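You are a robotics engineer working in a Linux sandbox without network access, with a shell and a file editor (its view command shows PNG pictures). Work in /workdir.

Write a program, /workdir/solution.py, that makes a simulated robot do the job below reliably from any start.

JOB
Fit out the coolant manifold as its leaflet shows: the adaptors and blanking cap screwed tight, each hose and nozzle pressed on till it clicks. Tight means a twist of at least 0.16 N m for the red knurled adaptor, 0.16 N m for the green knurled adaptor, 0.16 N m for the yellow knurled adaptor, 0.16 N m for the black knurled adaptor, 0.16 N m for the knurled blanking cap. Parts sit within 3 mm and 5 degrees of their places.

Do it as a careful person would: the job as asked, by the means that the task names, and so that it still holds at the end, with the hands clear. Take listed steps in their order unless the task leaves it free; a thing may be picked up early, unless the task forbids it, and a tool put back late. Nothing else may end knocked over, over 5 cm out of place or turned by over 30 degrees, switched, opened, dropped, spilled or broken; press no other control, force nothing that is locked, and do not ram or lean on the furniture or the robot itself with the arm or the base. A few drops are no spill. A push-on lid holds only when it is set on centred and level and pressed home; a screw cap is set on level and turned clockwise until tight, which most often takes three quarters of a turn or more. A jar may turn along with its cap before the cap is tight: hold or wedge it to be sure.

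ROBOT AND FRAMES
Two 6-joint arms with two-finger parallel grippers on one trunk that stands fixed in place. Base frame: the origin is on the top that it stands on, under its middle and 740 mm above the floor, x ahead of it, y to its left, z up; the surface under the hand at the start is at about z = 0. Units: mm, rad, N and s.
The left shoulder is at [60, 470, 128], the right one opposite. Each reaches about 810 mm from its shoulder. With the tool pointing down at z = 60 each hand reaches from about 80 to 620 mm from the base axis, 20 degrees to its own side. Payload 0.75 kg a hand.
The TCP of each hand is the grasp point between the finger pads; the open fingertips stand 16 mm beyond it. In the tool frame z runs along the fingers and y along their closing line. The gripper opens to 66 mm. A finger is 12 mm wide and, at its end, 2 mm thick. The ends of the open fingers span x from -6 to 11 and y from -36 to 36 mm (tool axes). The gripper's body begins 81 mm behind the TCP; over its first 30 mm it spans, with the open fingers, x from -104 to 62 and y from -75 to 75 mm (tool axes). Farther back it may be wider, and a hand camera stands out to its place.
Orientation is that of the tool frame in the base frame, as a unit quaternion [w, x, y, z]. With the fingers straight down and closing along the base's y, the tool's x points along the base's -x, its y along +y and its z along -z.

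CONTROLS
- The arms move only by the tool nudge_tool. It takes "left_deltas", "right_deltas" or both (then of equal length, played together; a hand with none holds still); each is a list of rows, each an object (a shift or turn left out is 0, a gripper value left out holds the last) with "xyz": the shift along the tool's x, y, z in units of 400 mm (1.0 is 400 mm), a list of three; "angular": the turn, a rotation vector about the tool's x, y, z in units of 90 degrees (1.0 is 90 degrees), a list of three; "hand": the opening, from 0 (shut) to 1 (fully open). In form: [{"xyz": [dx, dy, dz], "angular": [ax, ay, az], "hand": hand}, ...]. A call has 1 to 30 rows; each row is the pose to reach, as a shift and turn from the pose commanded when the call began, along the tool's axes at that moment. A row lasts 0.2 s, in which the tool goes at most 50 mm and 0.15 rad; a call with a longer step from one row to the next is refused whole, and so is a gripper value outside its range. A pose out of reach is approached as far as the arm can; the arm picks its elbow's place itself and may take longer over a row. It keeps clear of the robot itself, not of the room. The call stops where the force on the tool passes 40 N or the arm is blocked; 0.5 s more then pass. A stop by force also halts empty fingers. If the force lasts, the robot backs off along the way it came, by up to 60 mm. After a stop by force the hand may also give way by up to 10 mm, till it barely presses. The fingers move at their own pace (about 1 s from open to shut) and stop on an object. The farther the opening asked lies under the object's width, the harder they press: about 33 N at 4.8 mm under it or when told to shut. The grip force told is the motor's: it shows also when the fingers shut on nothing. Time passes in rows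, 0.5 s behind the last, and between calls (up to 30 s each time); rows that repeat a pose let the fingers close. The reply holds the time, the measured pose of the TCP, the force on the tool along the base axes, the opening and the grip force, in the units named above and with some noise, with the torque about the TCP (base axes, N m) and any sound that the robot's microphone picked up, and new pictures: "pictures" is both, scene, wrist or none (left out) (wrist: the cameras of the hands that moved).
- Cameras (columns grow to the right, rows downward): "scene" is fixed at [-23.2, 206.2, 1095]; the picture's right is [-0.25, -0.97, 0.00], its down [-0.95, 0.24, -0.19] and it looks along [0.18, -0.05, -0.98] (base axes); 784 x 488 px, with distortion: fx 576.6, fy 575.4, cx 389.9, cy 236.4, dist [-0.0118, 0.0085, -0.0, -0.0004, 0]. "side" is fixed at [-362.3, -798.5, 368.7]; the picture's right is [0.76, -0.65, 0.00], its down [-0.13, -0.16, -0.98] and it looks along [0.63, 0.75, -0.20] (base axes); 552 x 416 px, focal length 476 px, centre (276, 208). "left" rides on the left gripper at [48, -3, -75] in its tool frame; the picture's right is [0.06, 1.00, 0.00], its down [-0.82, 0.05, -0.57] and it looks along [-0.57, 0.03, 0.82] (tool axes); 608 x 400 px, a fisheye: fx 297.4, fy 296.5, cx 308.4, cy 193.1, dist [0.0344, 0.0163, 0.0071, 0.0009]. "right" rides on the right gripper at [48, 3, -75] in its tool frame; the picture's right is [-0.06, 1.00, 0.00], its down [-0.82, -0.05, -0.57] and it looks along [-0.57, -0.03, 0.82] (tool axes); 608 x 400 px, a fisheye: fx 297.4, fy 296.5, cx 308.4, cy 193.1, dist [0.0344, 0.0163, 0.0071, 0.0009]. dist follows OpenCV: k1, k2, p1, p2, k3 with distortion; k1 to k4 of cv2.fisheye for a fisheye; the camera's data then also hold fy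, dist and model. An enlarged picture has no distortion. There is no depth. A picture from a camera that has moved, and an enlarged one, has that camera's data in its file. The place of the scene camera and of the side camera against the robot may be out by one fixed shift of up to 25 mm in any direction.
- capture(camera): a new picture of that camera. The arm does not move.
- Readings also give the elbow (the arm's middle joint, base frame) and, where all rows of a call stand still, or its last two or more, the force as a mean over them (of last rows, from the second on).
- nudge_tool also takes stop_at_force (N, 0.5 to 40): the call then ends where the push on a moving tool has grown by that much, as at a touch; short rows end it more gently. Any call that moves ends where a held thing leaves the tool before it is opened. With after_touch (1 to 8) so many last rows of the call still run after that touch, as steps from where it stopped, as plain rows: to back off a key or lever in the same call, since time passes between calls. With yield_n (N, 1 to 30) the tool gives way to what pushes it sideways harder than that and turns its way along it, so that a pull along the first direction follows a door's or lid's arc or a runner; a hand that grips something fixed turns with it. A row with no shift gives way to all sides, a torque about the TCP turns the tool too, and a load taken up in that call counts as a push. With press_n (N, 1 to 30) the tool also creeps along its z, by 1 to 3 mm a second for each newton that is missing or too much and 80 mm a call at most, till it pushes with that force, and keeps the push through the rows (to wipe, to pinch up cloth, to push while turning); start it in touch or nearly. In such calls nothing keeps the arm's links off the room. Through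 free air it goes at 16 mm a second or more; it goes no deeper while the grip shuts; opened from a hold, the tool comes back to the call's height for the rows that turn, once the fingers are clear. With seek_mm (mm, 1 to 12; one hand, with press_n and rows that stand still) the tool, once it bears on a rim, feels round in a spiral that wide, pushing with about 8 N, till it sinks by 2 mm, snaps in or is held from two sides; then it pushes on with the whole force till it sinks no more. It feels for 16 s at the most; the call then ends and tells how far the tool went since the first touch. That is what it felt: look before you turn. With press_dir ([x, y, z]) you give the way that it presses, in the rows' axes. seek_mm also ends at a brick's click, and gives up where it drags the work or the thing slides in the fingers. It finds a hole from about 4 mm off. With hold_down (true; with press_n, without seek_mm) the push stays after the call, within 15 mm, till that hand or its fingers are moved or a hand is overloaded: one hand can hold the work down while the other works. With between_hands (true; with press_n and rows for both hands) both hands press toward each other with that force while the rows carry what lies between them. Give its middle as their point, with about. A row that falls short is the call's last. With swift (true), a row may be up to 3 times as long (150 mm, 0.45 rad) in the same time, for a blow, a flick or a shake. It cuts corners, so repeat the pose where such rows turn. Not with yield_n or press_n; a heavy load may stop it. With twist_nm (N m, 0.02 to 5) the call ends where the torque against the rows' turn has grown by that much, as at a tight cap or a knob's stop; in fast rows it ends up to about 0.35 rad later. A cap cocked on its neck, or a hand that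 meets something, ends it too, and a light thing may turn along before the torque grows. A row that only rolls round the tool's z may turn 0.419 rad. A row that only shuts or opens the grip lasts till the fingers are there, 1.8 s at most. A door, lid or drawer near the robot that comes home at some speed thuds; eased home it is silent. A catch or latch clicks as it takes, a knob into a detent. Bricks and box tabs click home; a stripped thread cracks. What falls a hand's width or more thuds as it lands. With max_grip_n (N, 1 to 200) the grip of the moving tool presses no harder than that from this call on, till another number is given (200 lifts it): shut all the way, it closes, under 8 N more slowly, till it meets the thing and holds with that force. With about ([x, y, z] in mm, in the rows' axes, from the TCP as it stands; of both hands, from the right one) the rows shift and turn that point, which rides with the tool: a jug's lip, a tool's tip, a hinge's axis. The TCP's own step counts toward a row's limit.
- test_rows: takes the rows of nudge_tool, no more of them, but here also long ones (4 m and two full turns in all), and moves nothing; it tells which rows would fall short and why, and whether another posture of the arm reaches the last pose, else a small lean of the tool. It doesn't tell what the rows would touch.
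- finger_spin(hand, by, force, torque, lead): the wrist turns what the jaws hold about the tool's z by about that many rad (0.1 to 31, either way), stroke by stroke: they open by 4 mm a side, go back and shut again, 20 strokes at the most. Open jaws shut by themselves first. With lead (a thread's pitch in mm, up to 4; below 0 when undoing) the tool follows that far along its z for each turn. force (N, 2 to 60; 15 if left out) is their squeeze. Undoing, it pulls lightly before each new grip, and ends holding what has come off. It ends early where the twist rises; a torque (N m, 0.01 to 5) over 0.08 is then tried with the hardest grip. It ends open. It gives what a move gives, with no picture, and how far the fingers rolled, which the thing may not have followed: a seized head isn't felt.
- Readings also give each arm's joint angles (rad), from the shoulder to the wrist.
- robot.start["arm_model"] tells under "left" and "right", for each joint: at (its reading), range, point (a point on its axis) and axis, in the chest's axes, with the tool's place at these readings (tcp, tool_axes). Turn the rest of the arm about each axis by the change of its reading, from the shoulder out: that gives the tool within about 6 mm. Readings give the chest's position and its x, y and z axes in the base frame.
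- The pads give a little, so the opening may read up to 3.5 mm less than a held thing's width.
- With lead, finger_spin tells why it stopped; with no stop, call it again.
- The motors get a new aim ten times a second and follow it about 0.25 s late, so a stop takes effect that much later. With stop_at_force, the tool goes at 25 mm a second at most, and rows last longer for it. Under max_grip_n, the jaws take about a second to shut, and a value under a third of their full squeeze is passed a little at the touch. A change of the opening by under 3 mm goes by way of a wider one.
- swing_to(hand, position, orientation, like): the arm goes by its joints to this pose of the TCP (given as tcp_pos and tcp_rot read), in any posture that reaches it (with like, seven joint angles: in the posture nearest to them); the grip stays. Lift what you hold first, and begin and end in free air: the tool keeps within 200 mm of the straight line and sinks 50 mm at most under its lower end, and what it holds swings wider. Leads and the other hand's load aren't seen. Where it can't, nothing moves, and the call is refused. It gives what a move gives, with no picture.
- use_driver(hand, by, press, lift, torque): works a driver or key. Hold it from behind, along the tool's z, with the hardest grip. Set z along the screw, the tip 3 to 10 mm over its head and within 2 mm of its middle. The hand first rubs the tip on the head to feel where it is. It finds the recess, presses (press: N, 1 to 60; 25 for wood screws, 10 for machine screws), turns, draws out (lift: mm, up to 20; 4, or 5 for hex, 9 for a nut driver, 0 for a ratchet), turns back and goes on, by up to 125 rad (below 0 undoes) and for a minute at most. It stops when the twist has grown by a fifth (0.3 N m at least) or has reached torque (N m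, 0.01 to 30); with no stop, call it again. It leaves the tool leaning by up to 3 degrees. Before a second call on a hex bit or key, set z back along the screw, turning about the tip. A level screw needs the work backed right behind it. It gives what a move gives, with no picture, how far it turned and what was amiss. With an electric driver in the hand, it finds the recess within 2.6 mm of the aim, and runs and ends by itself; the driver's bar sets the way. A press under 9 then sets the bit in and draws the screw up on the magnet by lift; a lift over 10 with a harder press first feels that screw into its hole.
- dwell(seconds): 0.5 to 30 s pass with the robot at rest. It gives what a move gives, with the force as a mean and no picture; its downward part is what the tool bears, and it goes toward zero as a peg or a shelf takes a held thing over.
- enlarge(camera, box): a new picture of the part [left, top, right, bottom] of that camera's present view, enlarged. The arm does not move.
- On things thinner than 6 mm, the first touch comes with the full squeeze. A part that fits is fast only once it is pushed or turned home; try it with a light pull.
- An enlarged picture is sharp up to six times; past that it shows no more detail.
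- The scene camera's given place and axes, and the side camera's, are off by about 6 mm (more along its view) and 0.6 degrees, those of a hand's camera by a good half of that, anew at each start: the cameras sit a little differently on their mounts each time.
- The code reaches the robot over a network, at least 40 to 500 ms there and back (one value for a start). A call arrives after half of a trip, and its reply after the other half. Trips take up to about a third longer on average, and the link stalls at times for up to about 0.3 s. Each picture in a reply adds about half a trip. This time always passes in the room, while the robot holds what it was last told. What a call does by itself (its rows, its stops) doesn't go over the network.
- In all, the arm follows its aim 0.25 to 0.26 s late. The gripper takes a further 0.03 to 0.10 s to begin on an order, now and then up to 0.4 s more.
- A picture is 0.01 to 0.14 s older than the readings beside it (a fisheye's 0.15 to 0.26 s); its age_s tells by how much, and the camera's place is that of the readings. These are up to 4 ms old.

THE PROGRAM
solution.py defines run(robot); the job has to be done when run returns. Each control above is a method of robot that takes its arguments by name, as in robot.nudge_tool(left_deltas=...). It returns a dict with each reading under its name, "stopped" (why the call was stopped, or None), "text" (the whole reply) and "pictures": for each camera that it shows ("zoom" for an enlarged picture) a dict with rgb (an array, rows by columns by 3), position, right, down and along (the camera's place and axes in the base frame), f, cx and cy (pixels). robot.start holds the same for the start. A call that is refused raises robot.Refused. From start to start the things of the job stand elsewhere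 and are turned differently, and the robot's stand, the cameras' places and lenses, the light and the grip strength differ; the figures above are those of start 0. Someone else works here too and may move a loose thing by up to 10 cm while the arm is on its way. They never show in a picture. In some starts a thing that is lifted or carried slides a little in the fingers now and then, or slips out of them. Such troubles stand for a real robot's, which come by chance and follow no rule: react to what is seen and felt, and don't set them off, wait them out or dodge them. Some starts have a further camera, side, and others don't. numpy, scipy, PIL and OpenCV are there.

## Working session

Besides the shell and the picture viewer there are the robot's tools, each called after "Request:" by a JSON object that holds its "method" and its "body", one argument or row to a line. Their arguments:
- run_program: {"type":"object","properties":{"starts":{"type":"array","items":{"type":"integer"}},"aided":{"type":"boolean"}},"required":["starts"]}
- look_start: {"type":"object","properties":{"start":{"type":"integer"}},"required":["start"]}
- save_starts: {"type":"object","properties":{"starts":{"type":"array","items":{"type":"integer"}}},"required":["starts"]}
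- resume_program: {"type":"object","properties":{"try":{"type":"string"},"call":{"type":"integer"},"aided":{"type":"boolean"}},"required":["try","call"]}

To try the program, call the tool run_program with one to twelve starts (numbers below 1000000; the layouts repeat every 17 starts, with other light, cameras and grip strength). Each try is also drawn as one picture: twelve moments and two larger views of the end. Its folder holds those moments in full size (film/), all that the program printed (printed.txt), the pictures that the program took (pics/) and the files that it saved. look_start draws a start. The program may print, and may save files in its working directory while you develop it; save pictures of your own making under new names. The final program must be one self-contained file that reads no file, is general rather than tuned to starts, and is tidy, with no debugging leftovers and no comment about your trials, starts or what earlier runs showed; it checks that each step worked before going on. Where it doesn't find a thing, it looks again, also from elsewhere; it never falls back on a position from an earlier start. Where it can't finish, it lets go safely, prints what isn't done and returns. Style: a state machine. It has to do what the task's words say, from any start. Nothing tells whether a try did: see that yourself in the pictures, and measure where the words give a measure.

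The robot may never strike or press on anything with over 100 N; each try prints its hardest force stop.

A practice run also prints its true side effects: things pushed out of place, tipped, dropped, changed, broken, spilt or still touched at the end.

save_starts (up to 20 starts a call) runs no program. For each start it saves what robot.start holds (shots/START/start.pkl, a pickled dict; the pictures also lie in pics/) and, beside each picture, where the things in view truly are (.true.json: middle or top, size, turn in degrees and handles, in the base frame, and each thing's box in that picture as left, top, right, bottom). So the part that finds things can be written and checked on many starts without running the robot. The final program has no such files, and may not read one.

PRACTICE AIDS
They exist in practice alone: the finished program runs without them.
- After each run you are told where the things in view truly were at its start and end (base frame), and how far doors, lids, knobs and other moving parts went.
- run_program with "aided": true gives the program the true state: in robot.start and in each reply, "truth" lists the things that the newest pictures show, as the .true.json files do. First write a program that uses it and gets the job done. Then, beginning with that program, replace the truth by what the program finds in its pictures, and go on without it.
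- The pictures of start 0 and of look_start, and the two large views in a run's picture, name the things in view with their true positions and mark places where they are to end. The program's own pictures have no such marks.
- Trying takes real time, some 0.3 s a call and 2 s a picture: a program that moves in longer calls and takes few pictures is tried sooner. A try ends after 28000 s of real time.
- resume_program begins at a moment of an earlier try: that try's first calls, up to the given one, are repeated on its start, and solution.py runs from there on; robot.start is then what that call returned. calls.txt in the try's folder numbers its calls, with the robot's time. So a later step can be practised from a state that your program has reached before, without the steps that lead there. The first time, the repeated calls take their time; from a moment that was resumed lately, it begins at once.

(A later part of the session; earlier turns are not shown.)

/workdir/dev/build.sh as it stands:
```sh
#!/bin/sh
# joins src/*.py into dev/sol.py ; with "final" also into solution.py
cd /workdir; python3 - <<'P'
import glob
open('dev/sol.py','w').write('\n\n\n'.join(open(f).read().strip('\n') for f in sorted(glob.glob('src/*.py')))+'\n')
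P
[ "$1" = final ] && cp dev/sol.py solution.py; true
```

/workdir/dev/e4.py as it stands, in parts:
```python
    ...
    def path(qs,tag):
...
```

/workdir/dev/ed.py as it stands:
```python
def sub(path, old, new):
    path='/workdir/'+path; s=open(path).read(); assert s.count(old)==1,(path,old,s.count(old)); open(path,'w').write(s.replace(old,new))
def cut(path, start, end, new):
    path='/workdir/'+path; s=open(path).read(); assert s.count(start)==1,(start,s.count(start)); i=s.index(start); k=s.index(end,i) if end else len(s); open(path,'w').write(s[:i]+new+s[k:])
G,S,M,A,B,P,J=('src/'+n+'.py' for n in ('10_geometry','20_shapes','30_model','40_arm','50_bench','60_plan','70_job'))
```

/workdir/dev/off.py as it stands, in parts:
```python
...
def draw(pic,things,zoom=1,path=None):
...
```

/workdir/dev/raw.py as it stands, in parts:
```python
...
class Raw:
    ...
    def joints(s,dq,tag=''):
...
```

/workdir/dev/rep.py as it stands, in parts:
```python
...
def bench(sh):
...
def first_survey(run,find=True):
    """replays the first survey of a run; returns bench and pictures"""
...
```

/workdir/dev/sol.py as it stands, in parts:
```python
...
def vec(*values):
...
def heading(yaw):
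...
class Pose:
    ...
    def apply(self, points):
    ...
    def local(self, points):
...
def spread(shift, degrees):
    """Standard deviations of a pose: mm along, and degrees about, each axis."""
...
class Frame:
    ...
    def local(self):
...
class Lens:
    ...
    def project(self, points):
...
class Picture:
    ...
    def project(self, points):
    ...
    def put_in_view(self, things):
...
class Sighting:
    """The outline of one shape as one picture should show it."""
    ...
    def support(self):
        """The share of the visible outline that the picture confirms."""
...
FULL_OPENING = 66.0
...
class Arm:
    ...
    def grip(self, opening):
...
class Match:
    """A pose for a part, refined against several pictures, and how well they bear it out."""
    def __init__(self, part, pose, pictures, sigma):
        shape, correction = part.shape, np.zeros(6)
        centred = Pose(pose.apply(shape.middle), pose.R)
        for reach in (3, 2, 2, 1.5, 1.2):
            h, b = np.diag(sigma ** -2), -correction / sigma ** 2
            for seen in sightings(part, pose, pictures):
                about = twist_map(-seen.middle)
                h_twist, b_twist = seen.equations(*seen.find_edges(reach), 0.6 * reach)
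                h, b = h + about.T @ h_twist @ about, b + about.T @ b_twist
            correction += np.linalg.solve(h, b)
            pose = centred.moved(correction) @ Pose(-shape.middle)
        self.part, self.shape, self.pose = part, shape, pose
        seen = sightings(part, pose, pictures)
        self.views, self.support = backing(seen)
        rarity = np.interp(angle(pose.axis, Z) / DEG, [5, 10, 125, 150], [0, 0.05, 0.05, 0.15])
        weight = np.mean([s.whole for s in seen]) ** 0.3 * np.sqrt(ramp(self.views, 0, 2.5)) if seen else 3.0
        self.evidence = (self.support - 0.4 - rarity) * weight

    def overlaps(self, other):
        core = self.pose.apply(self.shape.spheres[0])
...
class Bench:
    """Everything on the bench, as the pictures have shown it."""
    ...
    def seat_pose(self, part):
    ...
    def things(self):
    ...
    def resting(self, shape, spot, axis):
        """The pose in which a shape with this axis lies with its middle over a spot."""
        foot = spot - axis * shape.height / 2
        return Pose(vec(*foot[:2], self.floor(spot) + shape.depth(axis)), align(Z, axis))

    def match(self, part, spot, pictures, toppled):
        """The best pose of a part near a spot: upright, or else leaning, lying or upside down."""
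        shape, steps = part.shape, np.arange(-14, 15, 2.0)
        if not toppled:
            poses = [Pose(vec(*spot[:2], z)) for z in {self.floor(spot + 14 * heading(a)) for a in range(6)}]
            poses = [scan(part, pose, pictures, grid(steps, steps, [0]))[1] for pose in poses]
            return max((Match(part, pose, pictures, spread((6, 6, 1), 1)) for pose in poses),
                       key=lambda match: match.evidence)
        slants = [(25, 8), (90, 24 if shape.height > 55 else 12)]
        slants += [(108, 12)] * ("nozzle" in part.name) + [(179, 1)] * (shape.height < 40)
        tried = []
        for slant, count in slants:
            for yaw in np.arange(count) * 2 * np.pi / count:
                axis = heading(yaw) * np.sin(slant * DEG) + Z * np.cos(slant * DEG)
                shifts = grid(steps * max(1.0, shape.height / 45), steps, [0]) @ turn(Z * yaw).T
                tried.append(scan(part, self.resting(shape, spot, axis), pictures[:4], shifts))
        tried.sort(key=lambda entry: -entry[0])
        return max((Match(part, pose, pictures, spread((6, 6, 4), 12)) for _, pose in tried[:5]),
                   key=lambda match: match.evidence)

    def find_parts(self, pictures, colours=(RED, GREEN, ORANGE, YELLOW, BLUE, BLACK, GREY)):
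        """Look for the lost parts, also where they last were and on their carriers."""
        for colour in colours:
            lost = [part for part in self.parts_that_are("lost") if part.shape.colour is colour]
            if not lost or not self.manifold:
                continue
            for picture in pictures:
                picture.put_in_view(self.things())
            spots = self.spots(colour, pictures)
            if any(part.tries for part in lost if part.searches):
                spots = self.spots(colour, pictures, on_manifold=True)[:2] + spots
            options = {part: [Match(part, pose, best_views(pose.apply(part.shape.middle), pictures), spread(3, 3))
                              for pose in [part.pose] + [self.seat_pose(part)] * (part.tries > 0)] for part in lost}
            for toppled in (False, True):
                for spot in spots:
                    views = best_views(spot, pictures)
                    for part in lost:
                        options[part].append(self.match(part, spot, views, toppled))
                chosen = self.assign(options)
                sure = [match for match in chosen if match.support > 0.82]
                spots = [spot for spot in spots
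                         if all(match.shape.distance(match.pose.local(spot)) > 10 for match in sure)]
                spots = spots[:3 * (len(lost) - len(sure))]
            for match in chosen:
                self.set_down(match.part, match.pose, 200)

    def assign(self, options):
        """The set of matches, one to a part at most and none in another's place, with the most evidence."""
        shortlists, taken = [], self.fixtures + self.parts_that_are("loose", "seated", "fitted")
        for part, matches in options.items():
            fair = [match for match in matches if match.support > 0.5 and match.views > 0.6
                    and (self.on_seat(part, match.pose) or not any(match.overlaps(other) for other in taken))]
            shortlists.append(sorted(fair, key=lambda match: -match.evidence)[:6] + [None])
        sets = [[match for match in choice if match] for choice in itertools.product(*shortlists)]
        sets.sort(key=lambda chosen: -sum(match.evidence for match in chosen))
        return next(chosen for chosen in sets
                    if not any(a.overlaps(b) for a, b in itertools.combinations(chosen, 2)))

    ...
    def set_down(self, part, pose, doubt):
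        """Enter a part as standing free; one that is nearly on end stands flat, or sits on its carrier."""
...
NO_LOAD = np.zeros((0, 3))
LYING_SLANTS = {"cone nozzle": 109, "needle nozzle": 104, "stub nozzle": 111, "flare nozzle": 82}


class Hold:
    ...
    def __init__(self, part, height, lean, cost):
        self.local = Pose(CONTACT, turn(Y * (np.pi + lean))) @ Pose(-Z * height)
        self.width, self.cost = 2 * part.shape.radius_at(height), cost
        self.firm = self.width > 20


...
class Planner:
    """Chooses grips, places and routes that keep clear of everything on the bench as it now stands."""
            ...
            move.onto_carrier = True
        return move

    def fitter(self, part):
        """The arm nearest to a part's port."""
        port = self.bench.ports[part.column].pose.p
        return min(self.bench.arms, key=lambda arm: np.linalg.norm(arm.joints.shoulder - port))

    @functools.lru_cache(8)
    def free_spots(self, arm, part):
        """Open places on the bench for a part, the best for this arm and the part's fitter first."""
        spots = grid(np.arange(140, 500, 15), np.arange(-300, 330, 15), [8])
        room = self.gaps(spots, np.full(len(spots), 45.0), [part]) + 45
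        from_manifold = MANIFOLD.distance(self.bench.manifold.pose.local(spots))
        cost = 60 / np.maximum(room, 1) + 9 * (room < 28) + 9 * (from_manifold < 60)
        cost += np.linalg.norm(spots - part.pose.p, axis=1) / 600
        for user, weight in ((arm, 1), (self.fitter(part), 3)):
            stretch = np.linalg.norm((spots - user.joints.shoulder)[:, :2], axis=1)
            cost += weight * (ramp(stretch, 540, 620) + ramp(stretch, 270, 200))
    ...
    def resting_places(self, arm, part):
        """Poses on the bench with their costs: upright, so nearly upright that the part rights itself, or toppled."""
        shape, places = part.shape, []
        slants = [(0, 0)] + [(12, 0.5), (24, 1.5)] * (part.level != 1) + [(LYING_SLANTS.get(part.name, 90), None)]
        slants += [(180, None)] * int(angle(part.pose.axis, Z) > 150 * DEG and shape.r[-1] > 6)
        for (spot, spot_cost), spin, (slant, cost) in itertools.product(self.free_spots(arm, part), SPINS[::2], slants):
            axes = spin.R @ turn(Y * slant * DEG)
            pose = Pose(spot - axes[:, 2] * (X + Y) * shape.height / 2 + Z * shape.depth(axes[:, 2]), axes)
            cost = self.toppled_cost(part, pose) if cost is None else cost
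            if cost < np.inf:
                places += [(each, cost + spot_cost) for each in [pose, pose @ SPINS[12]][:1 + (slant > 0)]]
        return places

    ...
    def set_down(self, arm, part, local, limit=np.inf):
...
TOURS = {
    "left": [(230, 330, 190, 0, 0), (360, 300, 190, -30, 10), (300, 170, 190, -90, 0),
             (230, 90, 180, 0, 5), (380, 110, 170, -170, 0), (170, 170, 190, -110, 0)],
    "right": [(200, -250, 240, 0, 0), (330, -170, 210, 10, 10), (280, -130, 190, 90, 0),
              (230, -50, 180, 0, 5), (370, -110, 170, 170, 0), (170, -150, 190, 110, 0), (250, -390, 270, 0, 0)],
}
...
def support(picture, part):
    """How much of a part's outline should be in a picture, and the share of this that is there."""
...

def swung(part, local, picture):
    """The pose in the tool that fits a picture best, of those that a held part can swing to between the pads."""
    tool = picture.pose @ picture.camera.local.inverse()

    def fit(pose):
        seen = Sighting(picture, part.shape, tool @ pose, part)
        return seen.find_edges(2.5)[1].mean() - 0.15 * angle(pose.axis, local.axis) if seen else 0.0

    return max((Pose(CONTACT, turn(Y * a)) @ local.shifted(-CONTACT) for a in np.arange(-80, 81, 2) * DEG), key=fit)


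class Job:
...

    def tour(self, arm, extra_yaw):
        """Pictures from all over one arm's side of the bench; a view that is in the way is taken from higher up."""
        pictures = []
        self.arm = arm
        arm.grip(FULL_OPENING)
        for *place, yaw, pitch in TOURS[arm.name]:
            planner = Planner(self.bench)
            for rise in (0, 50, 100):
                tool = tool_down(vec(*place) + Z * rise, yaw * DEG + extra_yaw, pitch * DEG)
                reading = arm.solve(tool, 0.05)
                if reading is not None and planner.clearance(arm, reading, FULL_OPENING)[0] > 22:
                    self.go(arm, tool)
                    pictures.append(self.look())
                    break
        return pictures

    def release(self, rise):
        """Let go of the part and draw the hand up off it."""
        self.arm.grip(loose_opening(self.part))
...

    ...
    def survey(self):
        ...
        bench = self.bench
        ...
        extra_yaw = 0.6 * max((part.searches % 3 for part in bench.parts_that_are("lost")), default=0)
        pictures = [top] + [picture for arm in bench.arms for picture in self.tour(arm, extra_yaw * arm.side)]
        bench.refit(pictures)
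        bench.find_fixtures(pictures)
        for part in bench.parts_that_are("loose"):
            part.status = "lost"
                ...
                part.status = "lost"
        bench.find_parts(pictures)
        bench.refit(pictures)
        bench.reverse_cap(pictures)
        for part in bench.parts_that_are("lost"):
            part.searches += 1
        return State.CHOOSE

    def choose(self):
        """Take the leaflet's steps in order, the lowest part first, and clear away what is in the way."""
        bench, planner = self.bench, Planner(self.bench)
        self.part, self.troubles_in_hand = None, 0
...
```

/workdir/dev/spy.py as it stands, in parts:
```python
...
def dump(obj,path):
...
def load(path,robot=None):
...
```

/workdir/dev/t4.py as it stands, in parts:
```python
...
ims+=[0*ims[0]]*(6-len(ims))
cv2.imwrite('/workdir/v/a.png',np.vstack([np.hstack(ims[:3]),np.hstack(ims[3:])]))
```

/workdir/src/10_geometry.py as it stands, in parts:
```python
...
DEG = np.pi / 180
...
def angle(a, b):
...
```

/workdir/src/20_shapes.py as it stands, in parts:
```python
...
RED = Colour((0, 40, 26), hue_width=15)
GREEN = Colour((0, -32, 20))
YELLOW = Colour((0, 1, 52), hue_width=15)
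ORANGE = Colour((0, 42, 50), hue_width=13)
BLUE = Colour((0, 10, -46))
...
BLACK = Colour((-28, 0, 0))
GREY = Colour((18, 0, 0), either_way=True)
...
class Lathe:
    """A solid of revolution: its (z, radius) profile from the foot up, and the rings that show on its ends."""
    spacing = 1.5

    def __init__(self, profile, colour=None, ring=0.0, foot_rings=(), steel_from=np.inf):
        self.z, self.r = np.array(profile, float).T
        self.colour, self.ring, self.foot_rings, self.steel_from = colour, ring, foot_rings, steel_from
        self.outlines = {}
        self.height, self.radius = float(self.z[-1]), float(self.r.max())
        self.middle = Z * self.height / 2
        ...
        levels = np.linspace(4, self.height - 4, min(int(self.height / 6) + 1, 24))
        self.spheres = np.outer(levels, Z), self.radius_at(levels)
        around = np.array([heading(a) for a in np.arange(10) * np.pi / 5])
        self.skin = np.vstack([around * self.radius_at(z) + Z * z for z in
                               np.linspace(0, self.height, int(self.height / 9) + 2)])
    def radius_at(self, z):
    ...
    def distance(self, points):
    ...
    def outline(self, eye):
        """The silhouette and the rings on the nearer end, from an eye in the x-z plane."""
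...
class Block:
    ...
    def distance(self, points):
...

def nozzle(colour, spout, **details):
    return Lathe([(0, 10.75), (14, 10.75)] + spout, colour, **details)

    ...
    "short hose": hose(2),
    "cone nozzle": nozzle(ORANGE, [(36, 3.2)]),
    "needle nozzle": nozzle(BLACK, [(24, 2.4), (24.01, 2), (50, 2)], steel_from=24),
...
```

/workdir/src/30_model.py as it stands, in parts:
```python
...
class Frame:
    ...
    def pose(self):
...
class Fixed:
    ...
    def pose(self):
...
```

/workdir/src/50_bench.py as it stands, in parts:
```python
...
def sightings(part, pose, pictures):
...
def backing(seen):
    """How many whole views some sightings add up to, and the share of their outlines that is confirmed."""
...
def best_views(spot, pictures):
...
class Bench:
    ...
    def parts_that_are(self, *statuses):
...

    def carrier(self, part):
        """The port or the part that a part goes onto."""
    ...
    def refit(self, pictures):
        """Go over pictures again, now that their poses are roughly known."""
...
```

```bash
cd /workdir; cp -r src /tmp/src_before_close; sed -n 1,122p src/10_geometry.py | grep -n "def tool_down" -A8; grep -n "def tool_down" -A8 src/*.py; grep -n "class Part" -A28 src/30_model.py; grep -rn "LYING_SLANTS\|\.r\[0\]\|shape.radius" src | cut -c1-150
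python3 - <<'P'
import sys; sys.path.insert(0,'dev')
from ed import *
sub(S,'''def nozzle(colour, spout, **details):
    return Lathe([(0, 10.75), (14, 10.75)] + spout, colour, **details)''','''def nozzle(colour, outline, **details):
    return Lathe([(0, outline[0][1])] + outline, colour, **details)''')
cut(S,'    "cone nozzle": nozzle(','}\n','''    "cone nozzle": nozzle(ORANGE, [(12.2, 10.85), (36, 2.6)], lying=109),
    "needle nozzle": nozzle(BLACK, [(13, 10.75), (23.5, 2.6), (23.51, 2.1), (50, 2.1)], lying=104, steel_from=23.5),
    "flare nozzle": nozzle(YELLOW, [(13.7, 10.5), (19.5, 6.9), (36, 13.7)], lying=82, ring=11.5),
    "stub nozzle": nozzle(GREY, [(13.1, 10.8), (24, 6.4)], lying=112, ring=4.8),
''')
sub(S,'''    """A solid of revolution: its (z, radius) profile from the foot up, and the rings that show on its ends."""''',
'''    """A solid of revolution: its (z, radius) profile from the foot up, the rings that show on its ends, and the
    slant of its axis, in degrees, when it lies on its side."""''')
sub(S,"ring=0.0, foot_rings=(), steel_from=np.inf):","ring=0.0, foot_rings=(), lying=90, steel_from=np.inf):")
sub(S,"        self.outlines = {}\n","        self.lying, self.outlines = lying, {}\n")
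sub(S,"        self.spheres = np.outer(levels, Z), self.radius_at(levels)\n","""        self.spheres = np.outer(levels, Z), self.radius_at(levels)
        self.bulk = np.average(levels, weights=self.radius_at(levels) ** 2)
""")
sub(P,'''LYING_SLANTS = {"cone nozzle": 109, "needle nozzle": 104, "stub nozzle": 111, "flare nozzle": 82}\n''','')
sub(P,"[(LYING_SLANTS.get(part.name, 90), None)]","[(shape.lying, None)]")
sub(B,'''lies with its middle over a spot."""
        foot = spot - axis * shape.height / 2''','''lies with its bulk over a spot."""
        foot = spot - axis * shape.bulk''')
sub(B,'''        slants = [(25, 8), (90, 24 if shape.height > 55 else 12)]
        slants += [(108, 12)] * ("nozzle" in part.name) + [(179, 1)] * (shape.height < 40)
''','''        slants = [(25, 8), (shape.lying, 24 if part.level else 12)] + [(179, 1)] * (shape.height < 40)
''')
sub(B,"tried[:5]","tried[:7]")
P
dev/build.sh; cat > dev/t5.py <<'P'
import sys; sys.path.insert(0,'/workdir/dev')
from rep import *
import spy
b,pics=spy.load('/tmp/b81.gz')
for n in ('needle nozzle','black adaptor'): b.parts[n].status='lost'
t=time.time(); b.find_parts(pics); print(time.time()-t)
for n in ('needle nozzle','black adaptor'):
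    p=b.parts[n]; print(p.middle,angle(p.pose.axis,Z)/DEG,p.match.support,p.match.views,p.match.evidence)
P
python3 dev/t5.py
```

```text
108:def tool_down(p, yaw, pitch=0.0):
109-    """Fingers down, the camera looking towards yaw; pitch swings the fingers that way."""
110-    return Pose(p, turn(Z * yaw) @ turn(Y * (np.pi - pitch)))
111-
112-
113-def tool_for(tool, local, target):
114-    """A tool pose changed as little as it takes to bring a round part, at local in the tool, to target."""
115-    now = tool @ local
116-    swing = align(now.axis, target.axis)
src/10_geometry.py:108:def tool_down(p, yaw, pitch=0.0):
src/10_geometry.py-109-    """Fingers down, the camera looking towards yaw; pitch swings the fingers that way."""
src/10_geometry.py-110-    return Pose(p, turn(Z * yaw) @ turn(Y * (np.pi - pitch)))
src/10_geometry.py-111-
src/10_geometry.py-112-
src/10_geometry.py-113-def tool_for(tool, local, target):
src/10_geometry.py-114-    """A tool pose changed as little as it takes to bring a round part, at local in the tool, to target."""
src/10_geometry.py-115-    now = tool @ local
src/10_geometry.py-116-    swing = align(now.axis, target.axis)
100:class Part(Thing):
101-    """One of the parts; its status is 'lost', 'loose', 'held', 'seated' or 'fitted'."""
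102-
103-    def __init__(self, estimate, name, column, level):
104-        super().__init__(estimate, SHAPES[name], Pose(np.zeros(3)), np.zeros(6))
105-        self.name, self.column, self.level, self.status = name, column, level, "lost"
106-        self.tries, self.searches, self.alarms, self.turned = 0, 0, 0, 0.0
107-        self.overlap = 9.0 if level else 5.8  # how far it sinks over its carrier's top when it is just set on
108-
109-
110-# ---------------------------------------------------------------- pictures
111-
112-def balanced_lab(rgb):
113-    """Lab pixels, scaled so that the bench is a middle grey."""
114-    image = cv2.GaussianBlur(rgb.astype(np.float32) / 255, (0, 0), 0.7)
115-    some, grey = image[::4, ::4].reshape(-1, 3), np.full(3, 0.5, np.float32)
116-    for limit in (0.2, 0.08):
117-        level = some / grey
118-        plain = (np.ptp(level, axis=1) < limit * level[:, 1]) & (abs(level[:, 1] - 1) < 0.45)
119-        if plain.sum() > 100:
120-            grey = np.median(some[plain], axis=0)
121-    return cv2.cvtColor(np.clip(image * (0.5 / grey), 0, 1), cv2.COLOR_RGB2LAB)
122-
123-
124-def camera_pose(shot):
125-    u, _, v = np.linalg.svd(np.stack([shot["right"], shot["down"], shot["along"]], 1))
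126-    return Pose(shot["position"], u @ v)
127-
128-
src/60_plan.py:7:LYING_SLANTS = {"cone nozzle": 109, "needle nozzle": 104, "stub nozzle": 111, "flare nozzle": 82}
src/60_plan.py:15:        self.width, self.cost = 2 * part.shape.radius_at(height), cost
src/60_plan.py:33:    return 2 * part.shape.radius + 12
src/60_plan.py:111:            widths = [2 * part.shape.radius] + [hold.width] * (not hold.firm)
src/60_plan.py:123:        centres, radii = hand_spheres(2 * part.shape.r[0] - 3)
src/60_plan.py:161:        slants = [(0, 0)] + [(12, 0.5), (24, 1.5)] * (part.level != 1) + [(LYING_SLANTS.get(part.name, 90), None)]
src/70_job.py:276:        if not pick.hold.width - 6 < arm.opening < 2 * part.shape.radius + 3:
11.45023250579834
[ 536.3 -226.8    8.4] 104.67389486029097 0.7829039163205942 3.598499913469105 1.3132591172488126
[331.6 306.7  20. ] 31.127216240700733 0.8020366691173437 4.6628263878650875 1.4139663384530965
```

```bash
cd /workdir; python3 - <<'P'
import sys; sys.path.insert(0,'dev')
from ed import *
sub(P,"self.width > 20","self.width > 19")
cut(P,'''        port = self.bench.ports[part.column].pose.p
''','''
    @functools.lru_cache(8)
    def free_spots''','''        return self.bench.nearest_arm(self.bench.ports[part.column].pose.p)
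''')
sub(B,'''    def carrier(self, part):''','''    def nearest_arm(self, point):
        return min(self.arms, key=lambda arm: np.linalg.norm(arm.joints.shoulder - point))

    def carrier(self, part):''')
cut(J,'''    def tour(self, arm, extra_yaw):''','''            planner = Planner(self.bench)
''','''    def tour(self, arm, views, extra_yaw=0.0):
        """Pictures by one hand's camera; a view that is in the way is taken from higher up."""
        pictures = []
        self.arm = arm
        arm.grip(FULL_OPENING)
        for *place, yaw, pitch in views:
''')
sub(J,'''    def release(self, rise):''','''    def close_ups(self, point):
        """Pictures of a place from three sides."""
        arm = self.bench.nearest_arm(point)
        outward = point - arm.joints.shoulder
        yaws = np.arctan2(outward[1], outward[0]) + vec(-100, 0, 100) * DEG
        return self.tour(arm, [(*(point - 45 * heading(yaw) + Z * 85), yaw / DEG, 0) for yaw in yaws])

    def release(self, rise):''')
sub(J,'''        pictures = [top] + [picture for arm in bench.arms for picture in self.tour(arm, extra_yaw * arm.side)]
''','''        pictures = [top]
        for arm in bench.arms:
            pictures += self.tour(arm, TOURS[arm.name], extra_yaw * arm.side)
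''')
sub(J,'''        bench.find_parts(pictures)
        bench.refit(pictures)
''','''        bench.find_parts(pictures)
        bench.refit(pictures)
        doubtful = [part for part in bench.parts_that_are("loose") if is_doubtful(part, pictures)]
        if doubtful:
            pictures += [picture for part in doubtful for picture in self.close_ups(part.middle)]
            for part in doubtful:
                part.status = "lost"
            bench.find_parts(pictures)
            bench.refit(pictures)
''')
sub(J,'''def swung(part''','''def is_doubtful(part, pictures):
    """Whether a part has toppled, or the pictures bear it out only weakly."""
    views, share = backing(sightings(part, part.pose, best_views(part.middle, pictures)))
    return angle(part.pose.axis, Z) > 10 * DEG or views < 2 or share < 0.7


def swung(part''')
P
dev/build.sh; grep -n "spots = spots\[:3" -B12 -A3 src/50_bench.py; cat > dev/t6.py <<'P'
# support of found parts, and rank of the true spot of toppled parts
import sys; sys.path.insert(0,'/workdir/dev')
from rep import *
import spy
for run in sys.argv[1:]:
    t=time.time(); b,pics=first_survey(run)
    out=[]
    for p in b.parts.values():
        if p.status=='lost': out.append(p.name+' LOST'); continue
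        v,s=backing(sightings(p,p.pose,best_views(p.middle,pics)))
        if v<2.5 or s<.8 or angle(p.pose.axis,Z)>.1: out.append(f'{p.name} v{v:.1f} s{s:.2f} t{angle(p.pose.axis,Z)/DEG:.0f}')
    print(run,int(run.split('start')[1])%17,'%.0fs'%(time.time()-t),'; '.join(out),flush=True)
P
export OMP_NUM_THREADS=1 OPENBLAS_NUM_THREADS=1; (timeout 560 python3 dev/t6.py 039_start{68,69,70,71,72,73,74,75,76,77} > /tmp/a.txt 2>&1 & timeout 560 python3 dev/t6.py 040_start{78,79,80,81,82,83,84,85,86} > /tmp/b.txt 2>&1; wait); cat /tmp/a.txt /tmp/b.txt
```

```text
295-                spots = self.spots(colour, pictures, on_manifold=True)[:2] + spots
296-            options = {part: [Match(part, pose, best_views(pose.apply(part.shape.middle), pictures), spread(3, 3))
297-                              for pose in [part.pose] + [self.seat_pose(part)] * (part.tries > 0)] for part in lost}
298-            for toppled in (False, True):
299-                for spot in spots:
300-                    views = best_views(spot, pictures)
301-                    for part in lost:
302-                        options[part].append(self.match(part, spot, views, toppled))
303-                chosen = self.assign(options)
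304-                sure = [match for match in chosen if match.support > 0.82]
305-                spots = [spot for spot in spots
306-                         if all(match.shape.distance(match.pose.local(spot)) > 10 for match in sure)]
307:                spots = spots[:3 * (len(lost) - len(sure))]
308-            for match in chosen:
309-                self.set_down(match.part, match.pose, 200)
310-
039_start68 0 44s red adaptor v7.0 s0.77 t0; cone nozzle v6.3 s0.71 t0; blanking cap v3.0 s0.72 t0; yellow adaptor v5.0 s0.78 t0; flare nozzle v3.6 s0.73 t0; long hose v7.0 s0.76 t0; stub nozzle v5.6 s0.78 t0
039_start69 1 57s red adaptor v6.8 s0.76 t0; flare nozzle v5.5 s0.76 t0; long hose v6.8 s0.84 t88; stub nozzle v5.5 s0.80 t0
039_start70 2 52s cone nozzle v7.0 s0.73 t0; blanking cap v3.1 s0.75 t0; yellow adaptor v7.0 s0.75 t0; short hose v7.0 s0.79 t0; flare nozzle v5.3 s0.76 t0; stub nozzle v5.3 s0.77 t0
039_start71 3 53s red adaptor v5.3 s0.77 t0; longest hose v6.0 s0.75 t0; cone nozzle v7.0 s0.77 t0; green adaptor v4.6 s0.72 t0; needle nozzle v7.0 s0.75 t0; blanking cap v7.0 s0.60 t0; yellow adaptor v5.0 s0.76 t0; flare nozzle v4.9 s0.75 t0; long hose v5.5 s0.79 t0; stub nozzle v6.4 s0.69 t0
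039_start72 4 54s green adaptor v6.0 s0.74 t0; medium hose v6.0 s0.74 t0; blanking cap v7.0 s0.70 t0; yellow adaptor v7.0 s0.74 t0; short hose v7.0 s0.78 t0; flare nozzle v4.4 s0.75 t0; stub nozzle v6.5 s0.71 t0
039_start73 5 49s red adaptor v6.8 s0.77 t0; green adaptor v4.8 s0.80 t0; needle nozzle v6.8 s0.80 t0; blanking cap v6.1 s0.79 t0; short hose v7.0 s0.72 t0; flare nozzle v6.5 s0.73 t0; long hose v7.0 s0.73 t0; stub nozzle v6.0 s0.85 t114
039_start74 6 39s longest hose v6.0 s0.75 t0; cone nozzle v7.0 s0.80 t0; medium hose v6.0 s0.78 t0; needle nozzle v6.7 s0.79 t0; short hose v6.0 s0.80 t0; flare nozzle v7.0 s0.79 t23; long hose v4.6 s0.74 t0
039_start75 7 38s cone nozzle v7.0 s0.77 t0; medium hose v6.0 s0.76 t0; blanking cap v4.7 s0.75 t0; yellow adaptor v5.4 s0.76 t0; flare nozzle v3.3 s0.70 t0; stub nozzle v5.5 s0.77 t0
039_start76 8 50s needle nozzle v5.8 s0.80 t0; blanking cap v6.4 s0.73 t15; stub nozzle v4.0 s0.73 t0
039_start77 9 56s red adaptor v5.1 s0.66 t0; longest hose v6.9 s0.67 t0; cone nozzle v6.8 s0.77 t0; green adaptor v5.0 s0.65 t0; medium hose v5.1 s0.68 t91; needle nozzle v7.0 s0.75 t0; blanking cap v6.9 s0.66 t0; yellow adaptor v3.5 s0.68 t0; short hose v5.9 s0.75 t0; flare nozzle v4.9 s0.64 t0; black adaptor v6.1 s0.78 t0; long hose v6.7 s0.72 t0; stub nozzle v3.4 s0.79 t115
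040_start78 10 47s red adaptor v4.5 s0.73 t0; longest hose v6.0 s0.73 t0; cone nozzle v5.2 s0.86 t109; green adaptor v4.9 s0.76 t0; medium hose v6.5 s0.76 t0; blanking cap v6.6 s0.74 t0; yellow adaptor v5.0 s0.83 t90; flare nozzle v3.5 s0.64 t0; black adaptor v6.5 s0.78 t0; long hose v4.2 s0.74 t0; stub nozzle v5.9 s0.75 t0
040_start79 11 47s red adaptor v7.0 s0.76 t0; green adaptor v5.6 s0.66 t0; blanking cap v7.0 s0.67 t0; yellow adaptor v3.0 s0.75 t0; flare nozzle v5.0 s0.64 t0; black adaptor v4.3 s0.63 t0; stub nozzle v6.7 s0.71 t0
040_start80 12 63s red adaptor v6.8 s0.70 t92; longest hose v6.0 s0.71 t0; cone nozzle v7.0 s0.73 t0; green adaptor v5.9 s0.67 t0; medium hose v4.8 s0.76 t0; blanking cap v4.8 s0.68 t0; yellow adaptor v7.0 s0.72 t0; short hose v5.0 s0.77 t90; flare nozzle v4.6 s0.70 t0; long hose v6.5 s0.77 t0; stub nozzle v4.9 s0.73 t0
040_start81 13 66s red adaptor v7.0 s0.72 t0; cone nozzle v6.2 s0.78 t0; green adaptor v4.6 s0.76 t0; needle nozzle v3.0 s0.77 t105; blanking cap v6.8 s0.64 t0; flare nozzle v7.0 s0.72 t0; black adaptor v4.2 s0.78 t30; long hose v7.0 s0.75 t0; stub nozzle v5.6 s0.79 t0
040_start82 14 75s red adaptor v4.6 s0.70 t0; cone nozzle v5.1 s0.72 t0; green adaptor v3.8 s0.59 t0; blanking cap v7.0 s0.74 t0; yellow adaptor v5.5 s0.67 t0; flare nozzle v6.0 s0.62 t0; long hose v5.0 s0.75 t0; stub nozzle v6.6 s0.67 t0
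040_start83 15 40s red adaptor v6.9 s0.75 t0; cone nozzle v6.4 s0.71 t0; green adaptor v5.4 s0.78 t0; blanking cap v5.9 s0.66 t0; yellow adaptor v5.9 s0.72 t0; flare nozzle v6.6 s0.72 t0; black adaptor v6.2 s0.78 t0; stub nozzle v7.0 s0.74 t0
040_start84 16 47s red adaptor v7.0 s0.80 t0; cone nozzle v4.0 s0.72 t0; blanking cap v6.6 s0.61 t0; flare nozzle v5.8 s0.76 t0; stub nozzle v6.3 s0.75 t0
040_start85 0 44s red adaptor v7.0 s0.74 t0; longest hose v7.0 s0.77 t0; cone nozzle v6.0 s0.68 t0; green adaptor v4.0 s0.78 t0; medium hose v4.7 s0.75 t0; blanking cap v3.0 s0.74 t0; flare nozzle v5.7 s0.67 t0; long hose v7.0 s0.74 t0
040_start86 1 80s red adaptor v6.7 s0.65 t0; longest hose v6.0 s0.65 t0; cone nozzle v5.0 s0.52 t0; green adaptor v3.7 s0.60 t0; medium hose v7.0 s0.78 t0; needle nozzle v5.7 s0.66 t0; blanking cap v3.0 s0.64 t2; yellow adaptor v4.6 s0.59 t0; short hose v5.6 s0.69 t0; flare nozzle v5.9 s0.61 t0; black adaptor v6.7 s0.77 t0; long hose v6.5 s0.71 t88; stub nozzle v6.9 s0.68 t0
```

```bash
cd /workdir; mkdir -p /tmp/old && cp dev/{rep,off,spy,mont,t6}.py /tmp/old/ && cp dev/final_039.py /tmp/old/sol.py && sed -i "s#/workdir/dev#/tmp/old#" /tmp/old/*.py; export OMP_NUM_THREADS=1 OPENBLAS_NUM_THREADS=1; (cd /tmp/old; python3 t6.py 040_start{86,82,79} > /tmp/a.txt 2>&1 ) & cat > dev/t7.py <<'P'
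import sys; sys.path.insert(0,'/workdir/dev')
from rep import *
import spy
b,pics=first_survey(sys.argv[1]); spy.dump((b,pics),'/tmp/b.gz')
part=b.parts[sys.argv[2]]; views=best_views(part.middle,pics); ims=[]
for v in views[:6]:
    s=Sighting(v,part.shape,part.pose,part); print(pics.index(v),'scale %.2f n %d/%d sup %.2f'%(s.scale,len(s.points),s.whole,s.support()) if s else None)
    u=v.project(part.middle).astype(int); im=draw(v,b.things(),5); im=np.pad(im,((200,200),(200,200),(0,0))); ims.append(im[u[1]*5:u[1]*5+400,u[0]*5:u[0]*5+400])
ims+=[0*ims[0]]*(6-len(ims))
cv2.imwrite('/workdir/v/a.png',np.vstack([np.hstack(ims[:3]),np.hstack(ims[3:])]))
P
python3 dev/t7.py 040_start86 "cone nozzle"; wait; cat /tmp/a.txt
```

```text
0 scale 1.42 n 67/67 sup 0.21
5 scale 1.22 n 88/88 sup 0.29
10 scale 0.77 n 86/86 sup 0.87
12 scale 0.83 n 86/86 sup 0.88
4 scale 0.77 n 86/86 sup 0.63
040_start86 1 85s red adaptor v6.7 s0.64 t0; longest hose v6.0 s0.64 t0; cone nozzle v5.0 s0.52 t0; green adaptor v3.6 s0.60 t0; medium hose v7.0 s0.76 t0; needle nozzle v5.6 s0.64 t0; blanking cap v3.0 s0.64 t0; yellow adaptor v4.6 s0.59 t0; short hose v5.7 s0.67 t0; flare nozzle v5.9 s0.62 t0; black adaptor v6.7 s0.76 t0; long hose v6.5 s0.70 t88; stub nozzle v6.9 s0.69 t0
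040_start82 14 62s red adaptor v4.6 s0.73 t0; cone nozzle v5.0 s0.78 t0; green adaptor v3.8 s0.60 t0; needle nozzle v6.0 s0.78 t0; blanking cap v7.0 s0.73 t0; yellow adaptor v5.4 s0.68 t0; flare nozzle v6.0 s0.64 t0; long hose v5.0 s0.76 t0; stub nozzle v6.6 s0.74 t0
040_start79 11 52s red adaptor v7.0 s0.77 t0; cone nozzle v6.6 s0.77 t0; green adaptor v5.6 s0.66 t0; blanking cap v7.0 s0.68 t0; yellow adaptor v3.0 s0.73 t0; flare nozzle v5.0 s0.67 t0; black adaptor v4.3 s0.63 t0; stub nozzle v6.6 s0.73 t0
```

View /workdir/v/a.png

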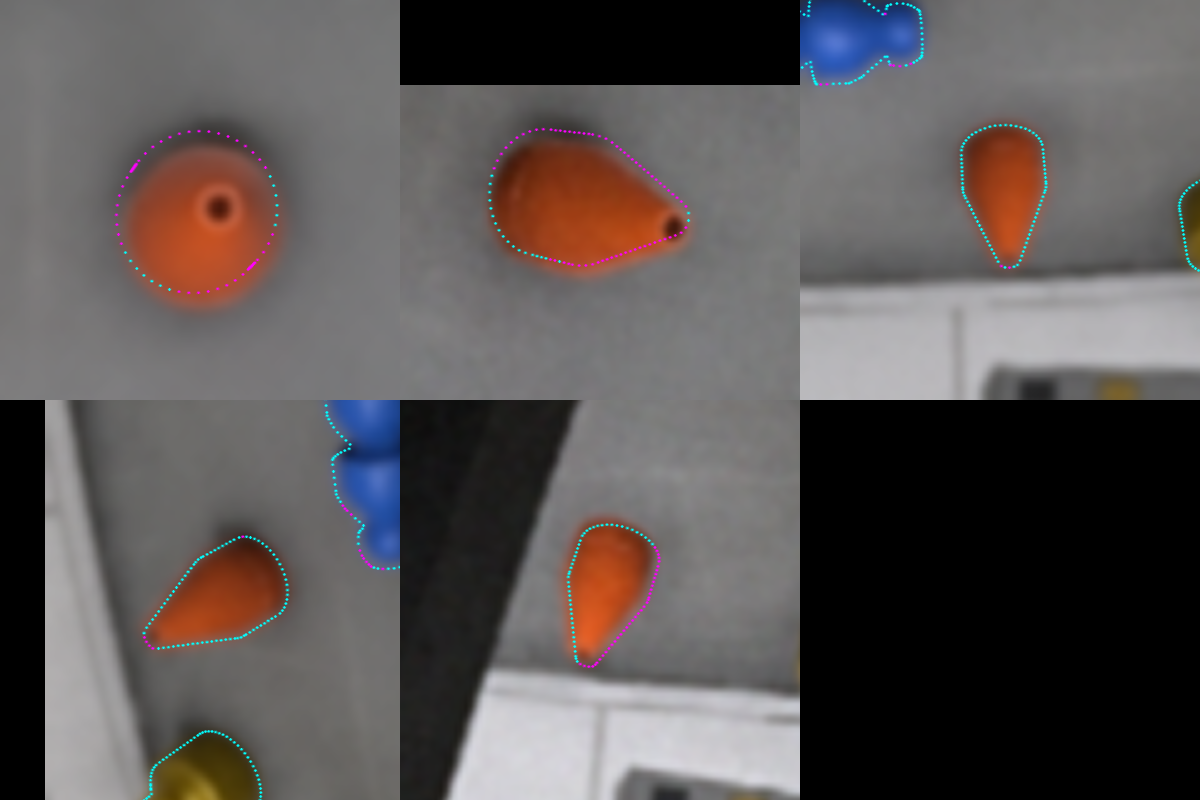

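```bash
cd /workdir; grep -h " found " runs/0{33,40}_start*/log.txt | cut -c1-200 | head -40
python3 - <<'P'
import sys; sys.path.insert(0,'dev')
from ed import *
cut(J,'def is_doubtful(','def swung(','')
sub(J,'''        bench.find_parts(pictures)
        bench.refit(pictures)
        doubtful = [part for part in bench.parts_that_are("loose") if is_doubtful(part, pictures)]
''','''        doubtful = [match.part for match in bench.find_parts(pictures) if match.doubtful]
        bench.refit(pictures)
''')
sub(B,'''        self.evidence = (self.support - 0.4 - rarity) * weight
''','''        self.evidence = (self.support - 0.4 - rarity) * weight
        self.doubtful = angle(pose.axis, Z) > 10 * DEG or self.views < 2 or self.support < 0.68
''')
cut(B,'''    def find_parts(self''','''    def assign(self''','''    def find_parts(self, pictures, colours=(RED, GREEN, ORANGE, YELLOW, BLUE, BLACK, GREY)):
        """Look for the lost parts, also where they last were and on their carriers; returns the matches."""
        found = []
        for colour in colours:
            lost = [part for part in self.parts_that_are("lost") if part.shape.colour is colour]
            if not lost or not self.manifold:
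                continue
            for picture in pictures:
                picture.put_in_view(self.things())
            spots = self.spots(colour, pictures)
            if any(part.tries for part in lost if part.searches):
                spots = self.spots(colour, pictures, on_manifold=True)[:2] + spots
            options = {part: [Match(part, pose, best_views(pose.apply(part.shape.middle), pictures), spread(3, 3))
                              for pose in [part.pose] + [self.seat_pose(part)] * (part.tries > 0)] for part in lost}
            for toppled in (False, True):
                promise = []
                for spot in spots:
                    views = best_views(spot, pictures)
                    for part in lost:
                        options[part].append(self.match(part, spot, views, toppled))
                    promise.append(max(options[part][-1].support for part in lost))
                chosen = self.assign(options)
                sure = [match for match in chosen if match.support > 0.82]
                spots = [spots[k] for k in np.argsort(promise)[::-1]
                         if all(match.shape.distance(match.pose.local(spots[k])) > 10 for match in sure)]
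                spots = spots[:(3 + 2 * max(part.searches for part in lost)) * (len(lost) - len(sure))]
            for match in chosen:
                self.set_down(match.part, match.pose, 200)
            found += chosen
        return found

''')
P
dev/build.sh; cat > dev/t6.py <<'P'
# support of found parts, and rank of the true spot of toppled parts
import sys; sys.path.insert(0,'/workdir/dev')
from rep import *
import spy
m0=Bench.match; log=[]
def m2(b,part,spot,views,toppled):
    m=m0(b,part,spot,views,toppled); log.append((part,spot,toppled,m)); return m
Bench.match=m2
for run in sys.argv[1:]:
    t=time.time(); b,pics=first_survey(run,False); del log[:]; found=b.find_parts(pics)
    out=[p.name+' LOST' for p in b.parts_that_are('lost')]
    for m in found:
        p=m.part
        if m.doubtful:
            out.append(f'{p.name} v{m.views:.1f} s{m.support:.2f} t{angle(m.pose.axis,Z)/DEG:.0f}')
            if angle(m.pose.axis,Z)>.2:
                for tp in (False,True):
                    L=[(s,mm) for q,s,t_,mm in log if q is p and t_==tp]
                    out[-1]+=' '+' '.join(('*' if m.shape.distance(m.pose.local(s))<10 else '')+'%d'%(100*mm.support) for s,mm in L)+' |'
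    print(run,int(run.split('start')[1])%17,'%.0fs'%(time.time()-t),'\n     '.join(out),flush=True)
P
export OMP_NUM_THREADS=1 OPENBLAS_NUM_THREADS=1; (timeout 570 python3 dev/t6.py 039_start{69,71,73,74,76,77} > /tmp/a.txt 2>&1 & timeout 570 python3 dev/t6.py 040_start{78,79,80,81,82,86} > /tmp/b.txt 2>&1; wait); cat /tmp/a.txt /tmp/b.txt
```

```text
[38 74]  found [('red adaptor', 'loose', 0.78, 89), ('short hose', 'loose', 0.77, 90)]
[369 583]  found [('short hose', 'loose', 0.81, 91)]
[603 969]  found [('short hose', 'loose', 0.83, 91)]
[40 76]  found [('needle nozzle', 'loose', 0.79, 103), ('black adaptor', 'loose', 0.83, 30)]
[763 1106]  found [('needle nozzle', 'loose', 0.77, 103)]
[38 78]  found []
[38 80]  found []
[239 440]  found []
[43 78]  found []
[38 73]  found []
[204 360]  found [('green adaptor', 'loose', 0.8, 94)]
[40 75]  found []
[40 86]  found [('medium hose', 'loose', 0.62, 0), ('flare nozzle', 'loose', 0.8, 24)]
[38 74]  found []
[38 92]  found [('cone nozzle', 'loose', 0.84, 110), ('yellow adaptor', 'loose', 0.82, 90)]
[81 222]  found [('cone nozzle', 'loose', 0.83, 110), ('yellow adaptor', 'loose', 0.89, 91)]
[38 79]  found []
[197 364]  found []
[40 83]  found [('red adaptor', 'loose', 0.79, 92), ('short hose', 'loose', 0.79, 90)]
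[40 80]  found [('needle nozzle', 'loose', 0.69, 37), ('black adaptor', 'loose', 0.8, 30)]
[832 1216]  found [('needle nozzle', 'lost', 0.69, 1)]
[871 1309]  found [('needle nozzle', 'lost', 0.69, 1)]
[910 1413]  found [('needle nozzle', 'lost', 0.69, 1)]
[949 1516]  found [('needle nozzle', 'lost', 0.69, 1)]
[43 92]  found []
[43 80]  found []
[40 93]  found []
[38 74]  found []
[624 946]  found []
[40 88]  found [('blanking cap', 'loose', 0.64, 0), ('short hose', 'loose', 0.63, 0), ('long hose', 'loose', 0.67, 88)]
039_start69 1 47s long hose LOST
039_start71 3 34s 
039_start73 5 41s stub nozzle v6.0 s0.86 t113 *55 36 41 19 28 *48 35 38 40 21 32 40 | 60 *85 *86 56 33 59 |
039_start74 6 37s flare nozzle v7.0 s0.79 t23 25 *39 | *79 |
039_start76 8 41s blanking cap v6.7 s0.71 t15 46 *64 *41 33 35 24 38 46 45 30 24 *63 | 55 56 *71 *70 *58 63 |
039_start77 9 56s medium hose v5.4 s0.81 t91 *24 *19 51 63 63 9 10 *30 4 61 *32 63 | 38 *81 *76 |
     stub nozzle v3.4 s0.91 t116 *61 32 *50 19 29 41 36 48 17 46 29 35 | 63 *90 *77 59 55 60 |
040_start78 10 38s cone nozzle v6.2 s0.86 t110 *49 |  |
     yellow adaptor v5.0 s0.83 t90 *31 28 15 *54 | 42 *40 *82 68 |
040_start79 11 38s black adaptor v4.5 s0.67 t0
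040_start80 12 44s short hose LOST
     red adaptor v6.8 s0.79 t92 *39 21 | *78 23 |
040_start81 13 46s needle nozzle v3.6 s0.78 t105 38 22 24 22 22 *47 15 22 30 28 20 21 | 42 *78 47 32 39 38 |
     black adaptor v4.6 s0.81 t31 *51 13 12 24 19 24 16 24 25 16 26 26 | *80 38 40 20 29 25 |
     blanking cap v6.8 s0.68 t1
040_start82 14 65s stub nozzle v6.6 s0.63 t1
040_start86 1 84s flare nozzle v5.7 s0.68 t2
     short hose v5.7 s0.62 t2
     long hose v6.5 s0.66 t89 *13 *19 35 44 65 8 *17 39 *14 10 | 24 45 33 41 *65 *54 *66 *40 30 23 |
     needle nozzle v5.6 s0.68 t0
```

```bash
cd /workdir; python3 - <<'P'
import sys; sys.path.insert(0,'dev')
from ed import *
cut(B,'''            for toppled in (False, True):
''','''            for match in chosen:
''','''            for toppled in (False, True):
                promise = []
                for spot in spots:
                    views = best_views(spot, pictures)
                    for part in lost:
                        options[part].append(self.match(part, spot, views, toppled))
                    promise.append(max(options[part][-1].support for part in lost))
                if colour is BLACK:  # shadows are as dark, but have no part's outline
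                    spots = [spots[k] for k in np.argsort(promise)[::-1]]
                chosen = self.assign(options)
                sure = [match for match in chosen if match.support > 0.82]
                spots = [spot for spot in spots
                         if all(match.shape.distance(match.pose.local(spot)) > 10 for match in sure)]
                spots = spots[:(3 + 2 * max(part.searches for part in lost)) * (len(lost) - len(sure))]
''')
P
dev/build.sh; export OMP_NUM_THREADS=1 OPENBLAS_NUM_THREADS=1; (timeout 570 python3 dev/t6.py 039_start{69,77} 033_start46 > /tmp/a.txt 2>&1 & timeout 570 python3 dev/t6.py 040_start{80,81,86} > /tmp/b.txt 2>&1; wait); cat /tmp/a.txt /tmp/b.txt; ls runs | tr '\n' ' '; df -h /workdir | tail -1
```

```text
039_start69 1 72s long hose v6.2 s0.81 t89 *9 *13 40 49 69 8 34 *13 69 20 *13 39 | *81 *79 37 |
039_start77 9 65s medium hose v5.9 s0.76 t91 *24 *19 51 63 63 9 10 *30 4 61 *32 63 | *75 *76 18 |
     stub nozzle v3.4 s0.91 t116 *61 32 *50 19 29 41 36 48 17 46 29 35 | *90 63 *77 31 30 55 |
033_start46 12 64s red adaptor v6.8 s0.77 t91 *35 24 | *77 24 |
     flare nozzle v5.3 s0.68 t1
     short hose v5.6 s0.77 t92 *23 54 57 53 49 56 29 11 4 *24 14 7 | *76 60 33 |
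040_start80 12 70s red adaptor v6.8 s0.79 t92 *39 21 | *78 23 |
     short hose v5.6 s0.79 t92 *23 59 60 47 29 61 19 53 11 42 *24 14 | *78 54 32 |
040_start81 13 64s needle nozzle v3.6 s0.78 t105 38 22 24 22 22 *47 15 22 30 28 20 21 | 42 *78 47 32 39 38 |
     black adaptor v4.6 s0.81 t31 *51 13 12 24 19 24 16 24 25 16 26 26 | *80 38 40 20 29 25 |
     blanking cap v6.8 s0.68 t1
040_start86 1 91s flare nozzle v5.7 s0.68 t2
     short hose v5.7 s0.62 t2
     long hose v6.5 s0.66 t89 *13 *19 35 44 65 8 *17 39 *14 10 | *66 *65 33 24 45 30 *54 41 *40 23 |
     needle nozzle v5.6 s0.68 t0
002_start1 003_start14 003_start5 003_start7 004_start3 004_start5 005_start5 006_start0 006_start3 006_start5 006_start7 007_start5 008_start17 008_start18 008_start19 008_start20 008_start21 008_start22 008_start23 008_start24 008_start25 008_start26 008_start27 008_start28 009_start29 009_start30 009_start31 009_start32 009_start33 010_start5 011_start5 012_start5 013_start5 014_start5 015_start5 016_start5 017_start5 018_start5 019_start5 020_start3 021_start3 021_start4 021_start6 021_start9 022_start3 022_start6 023_start0 023_start2 023_start3 023_start4 024_start4 025_start4 026_start2 027_start2 028_start4 029_start4 030_start0 030_start11 030_start2 030_start3 030_start4 030_start7 031_start35 031_start39 031_start42 031_start43 031_start44 031_start45 032_start44 033_start46 033_start47 033_start48 033_start49 033_start50 033_start53 033_start54 033_start57 034_start58 034_start59 034_start60 034_start61 034_start62 034_start63 034_start64 034_start65 034_start66 034_start67 035_start60 036_start60 037_start60 038_start60 039_start68 039_start69 039_start70 039_start71 039_start72 039_start73 039_start74 039_start75 039_start76 039_start77 040_start75 040_start78 040_start79 040_start80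 040_start81 040_start82 040_start83 040_start84 040_start85 040_start86 /dev/vda        252G   18G   64G  22% /
```

```bash
cd /workdir; awk 'length>120{print FILENAME": "FNR}' src/*.py; cat > solution.py <<'P'
import sys; sys.path.insert(0,'/workdir/dev'); import spy, sol
def run(robot):
    spy.run(robot, stop=lambda job,n: job.troubles>=12)
P
rm -rf runs/0{1,2}[0-9]_*/look*.gz
```

```text
src/40_arm.py: 223
```

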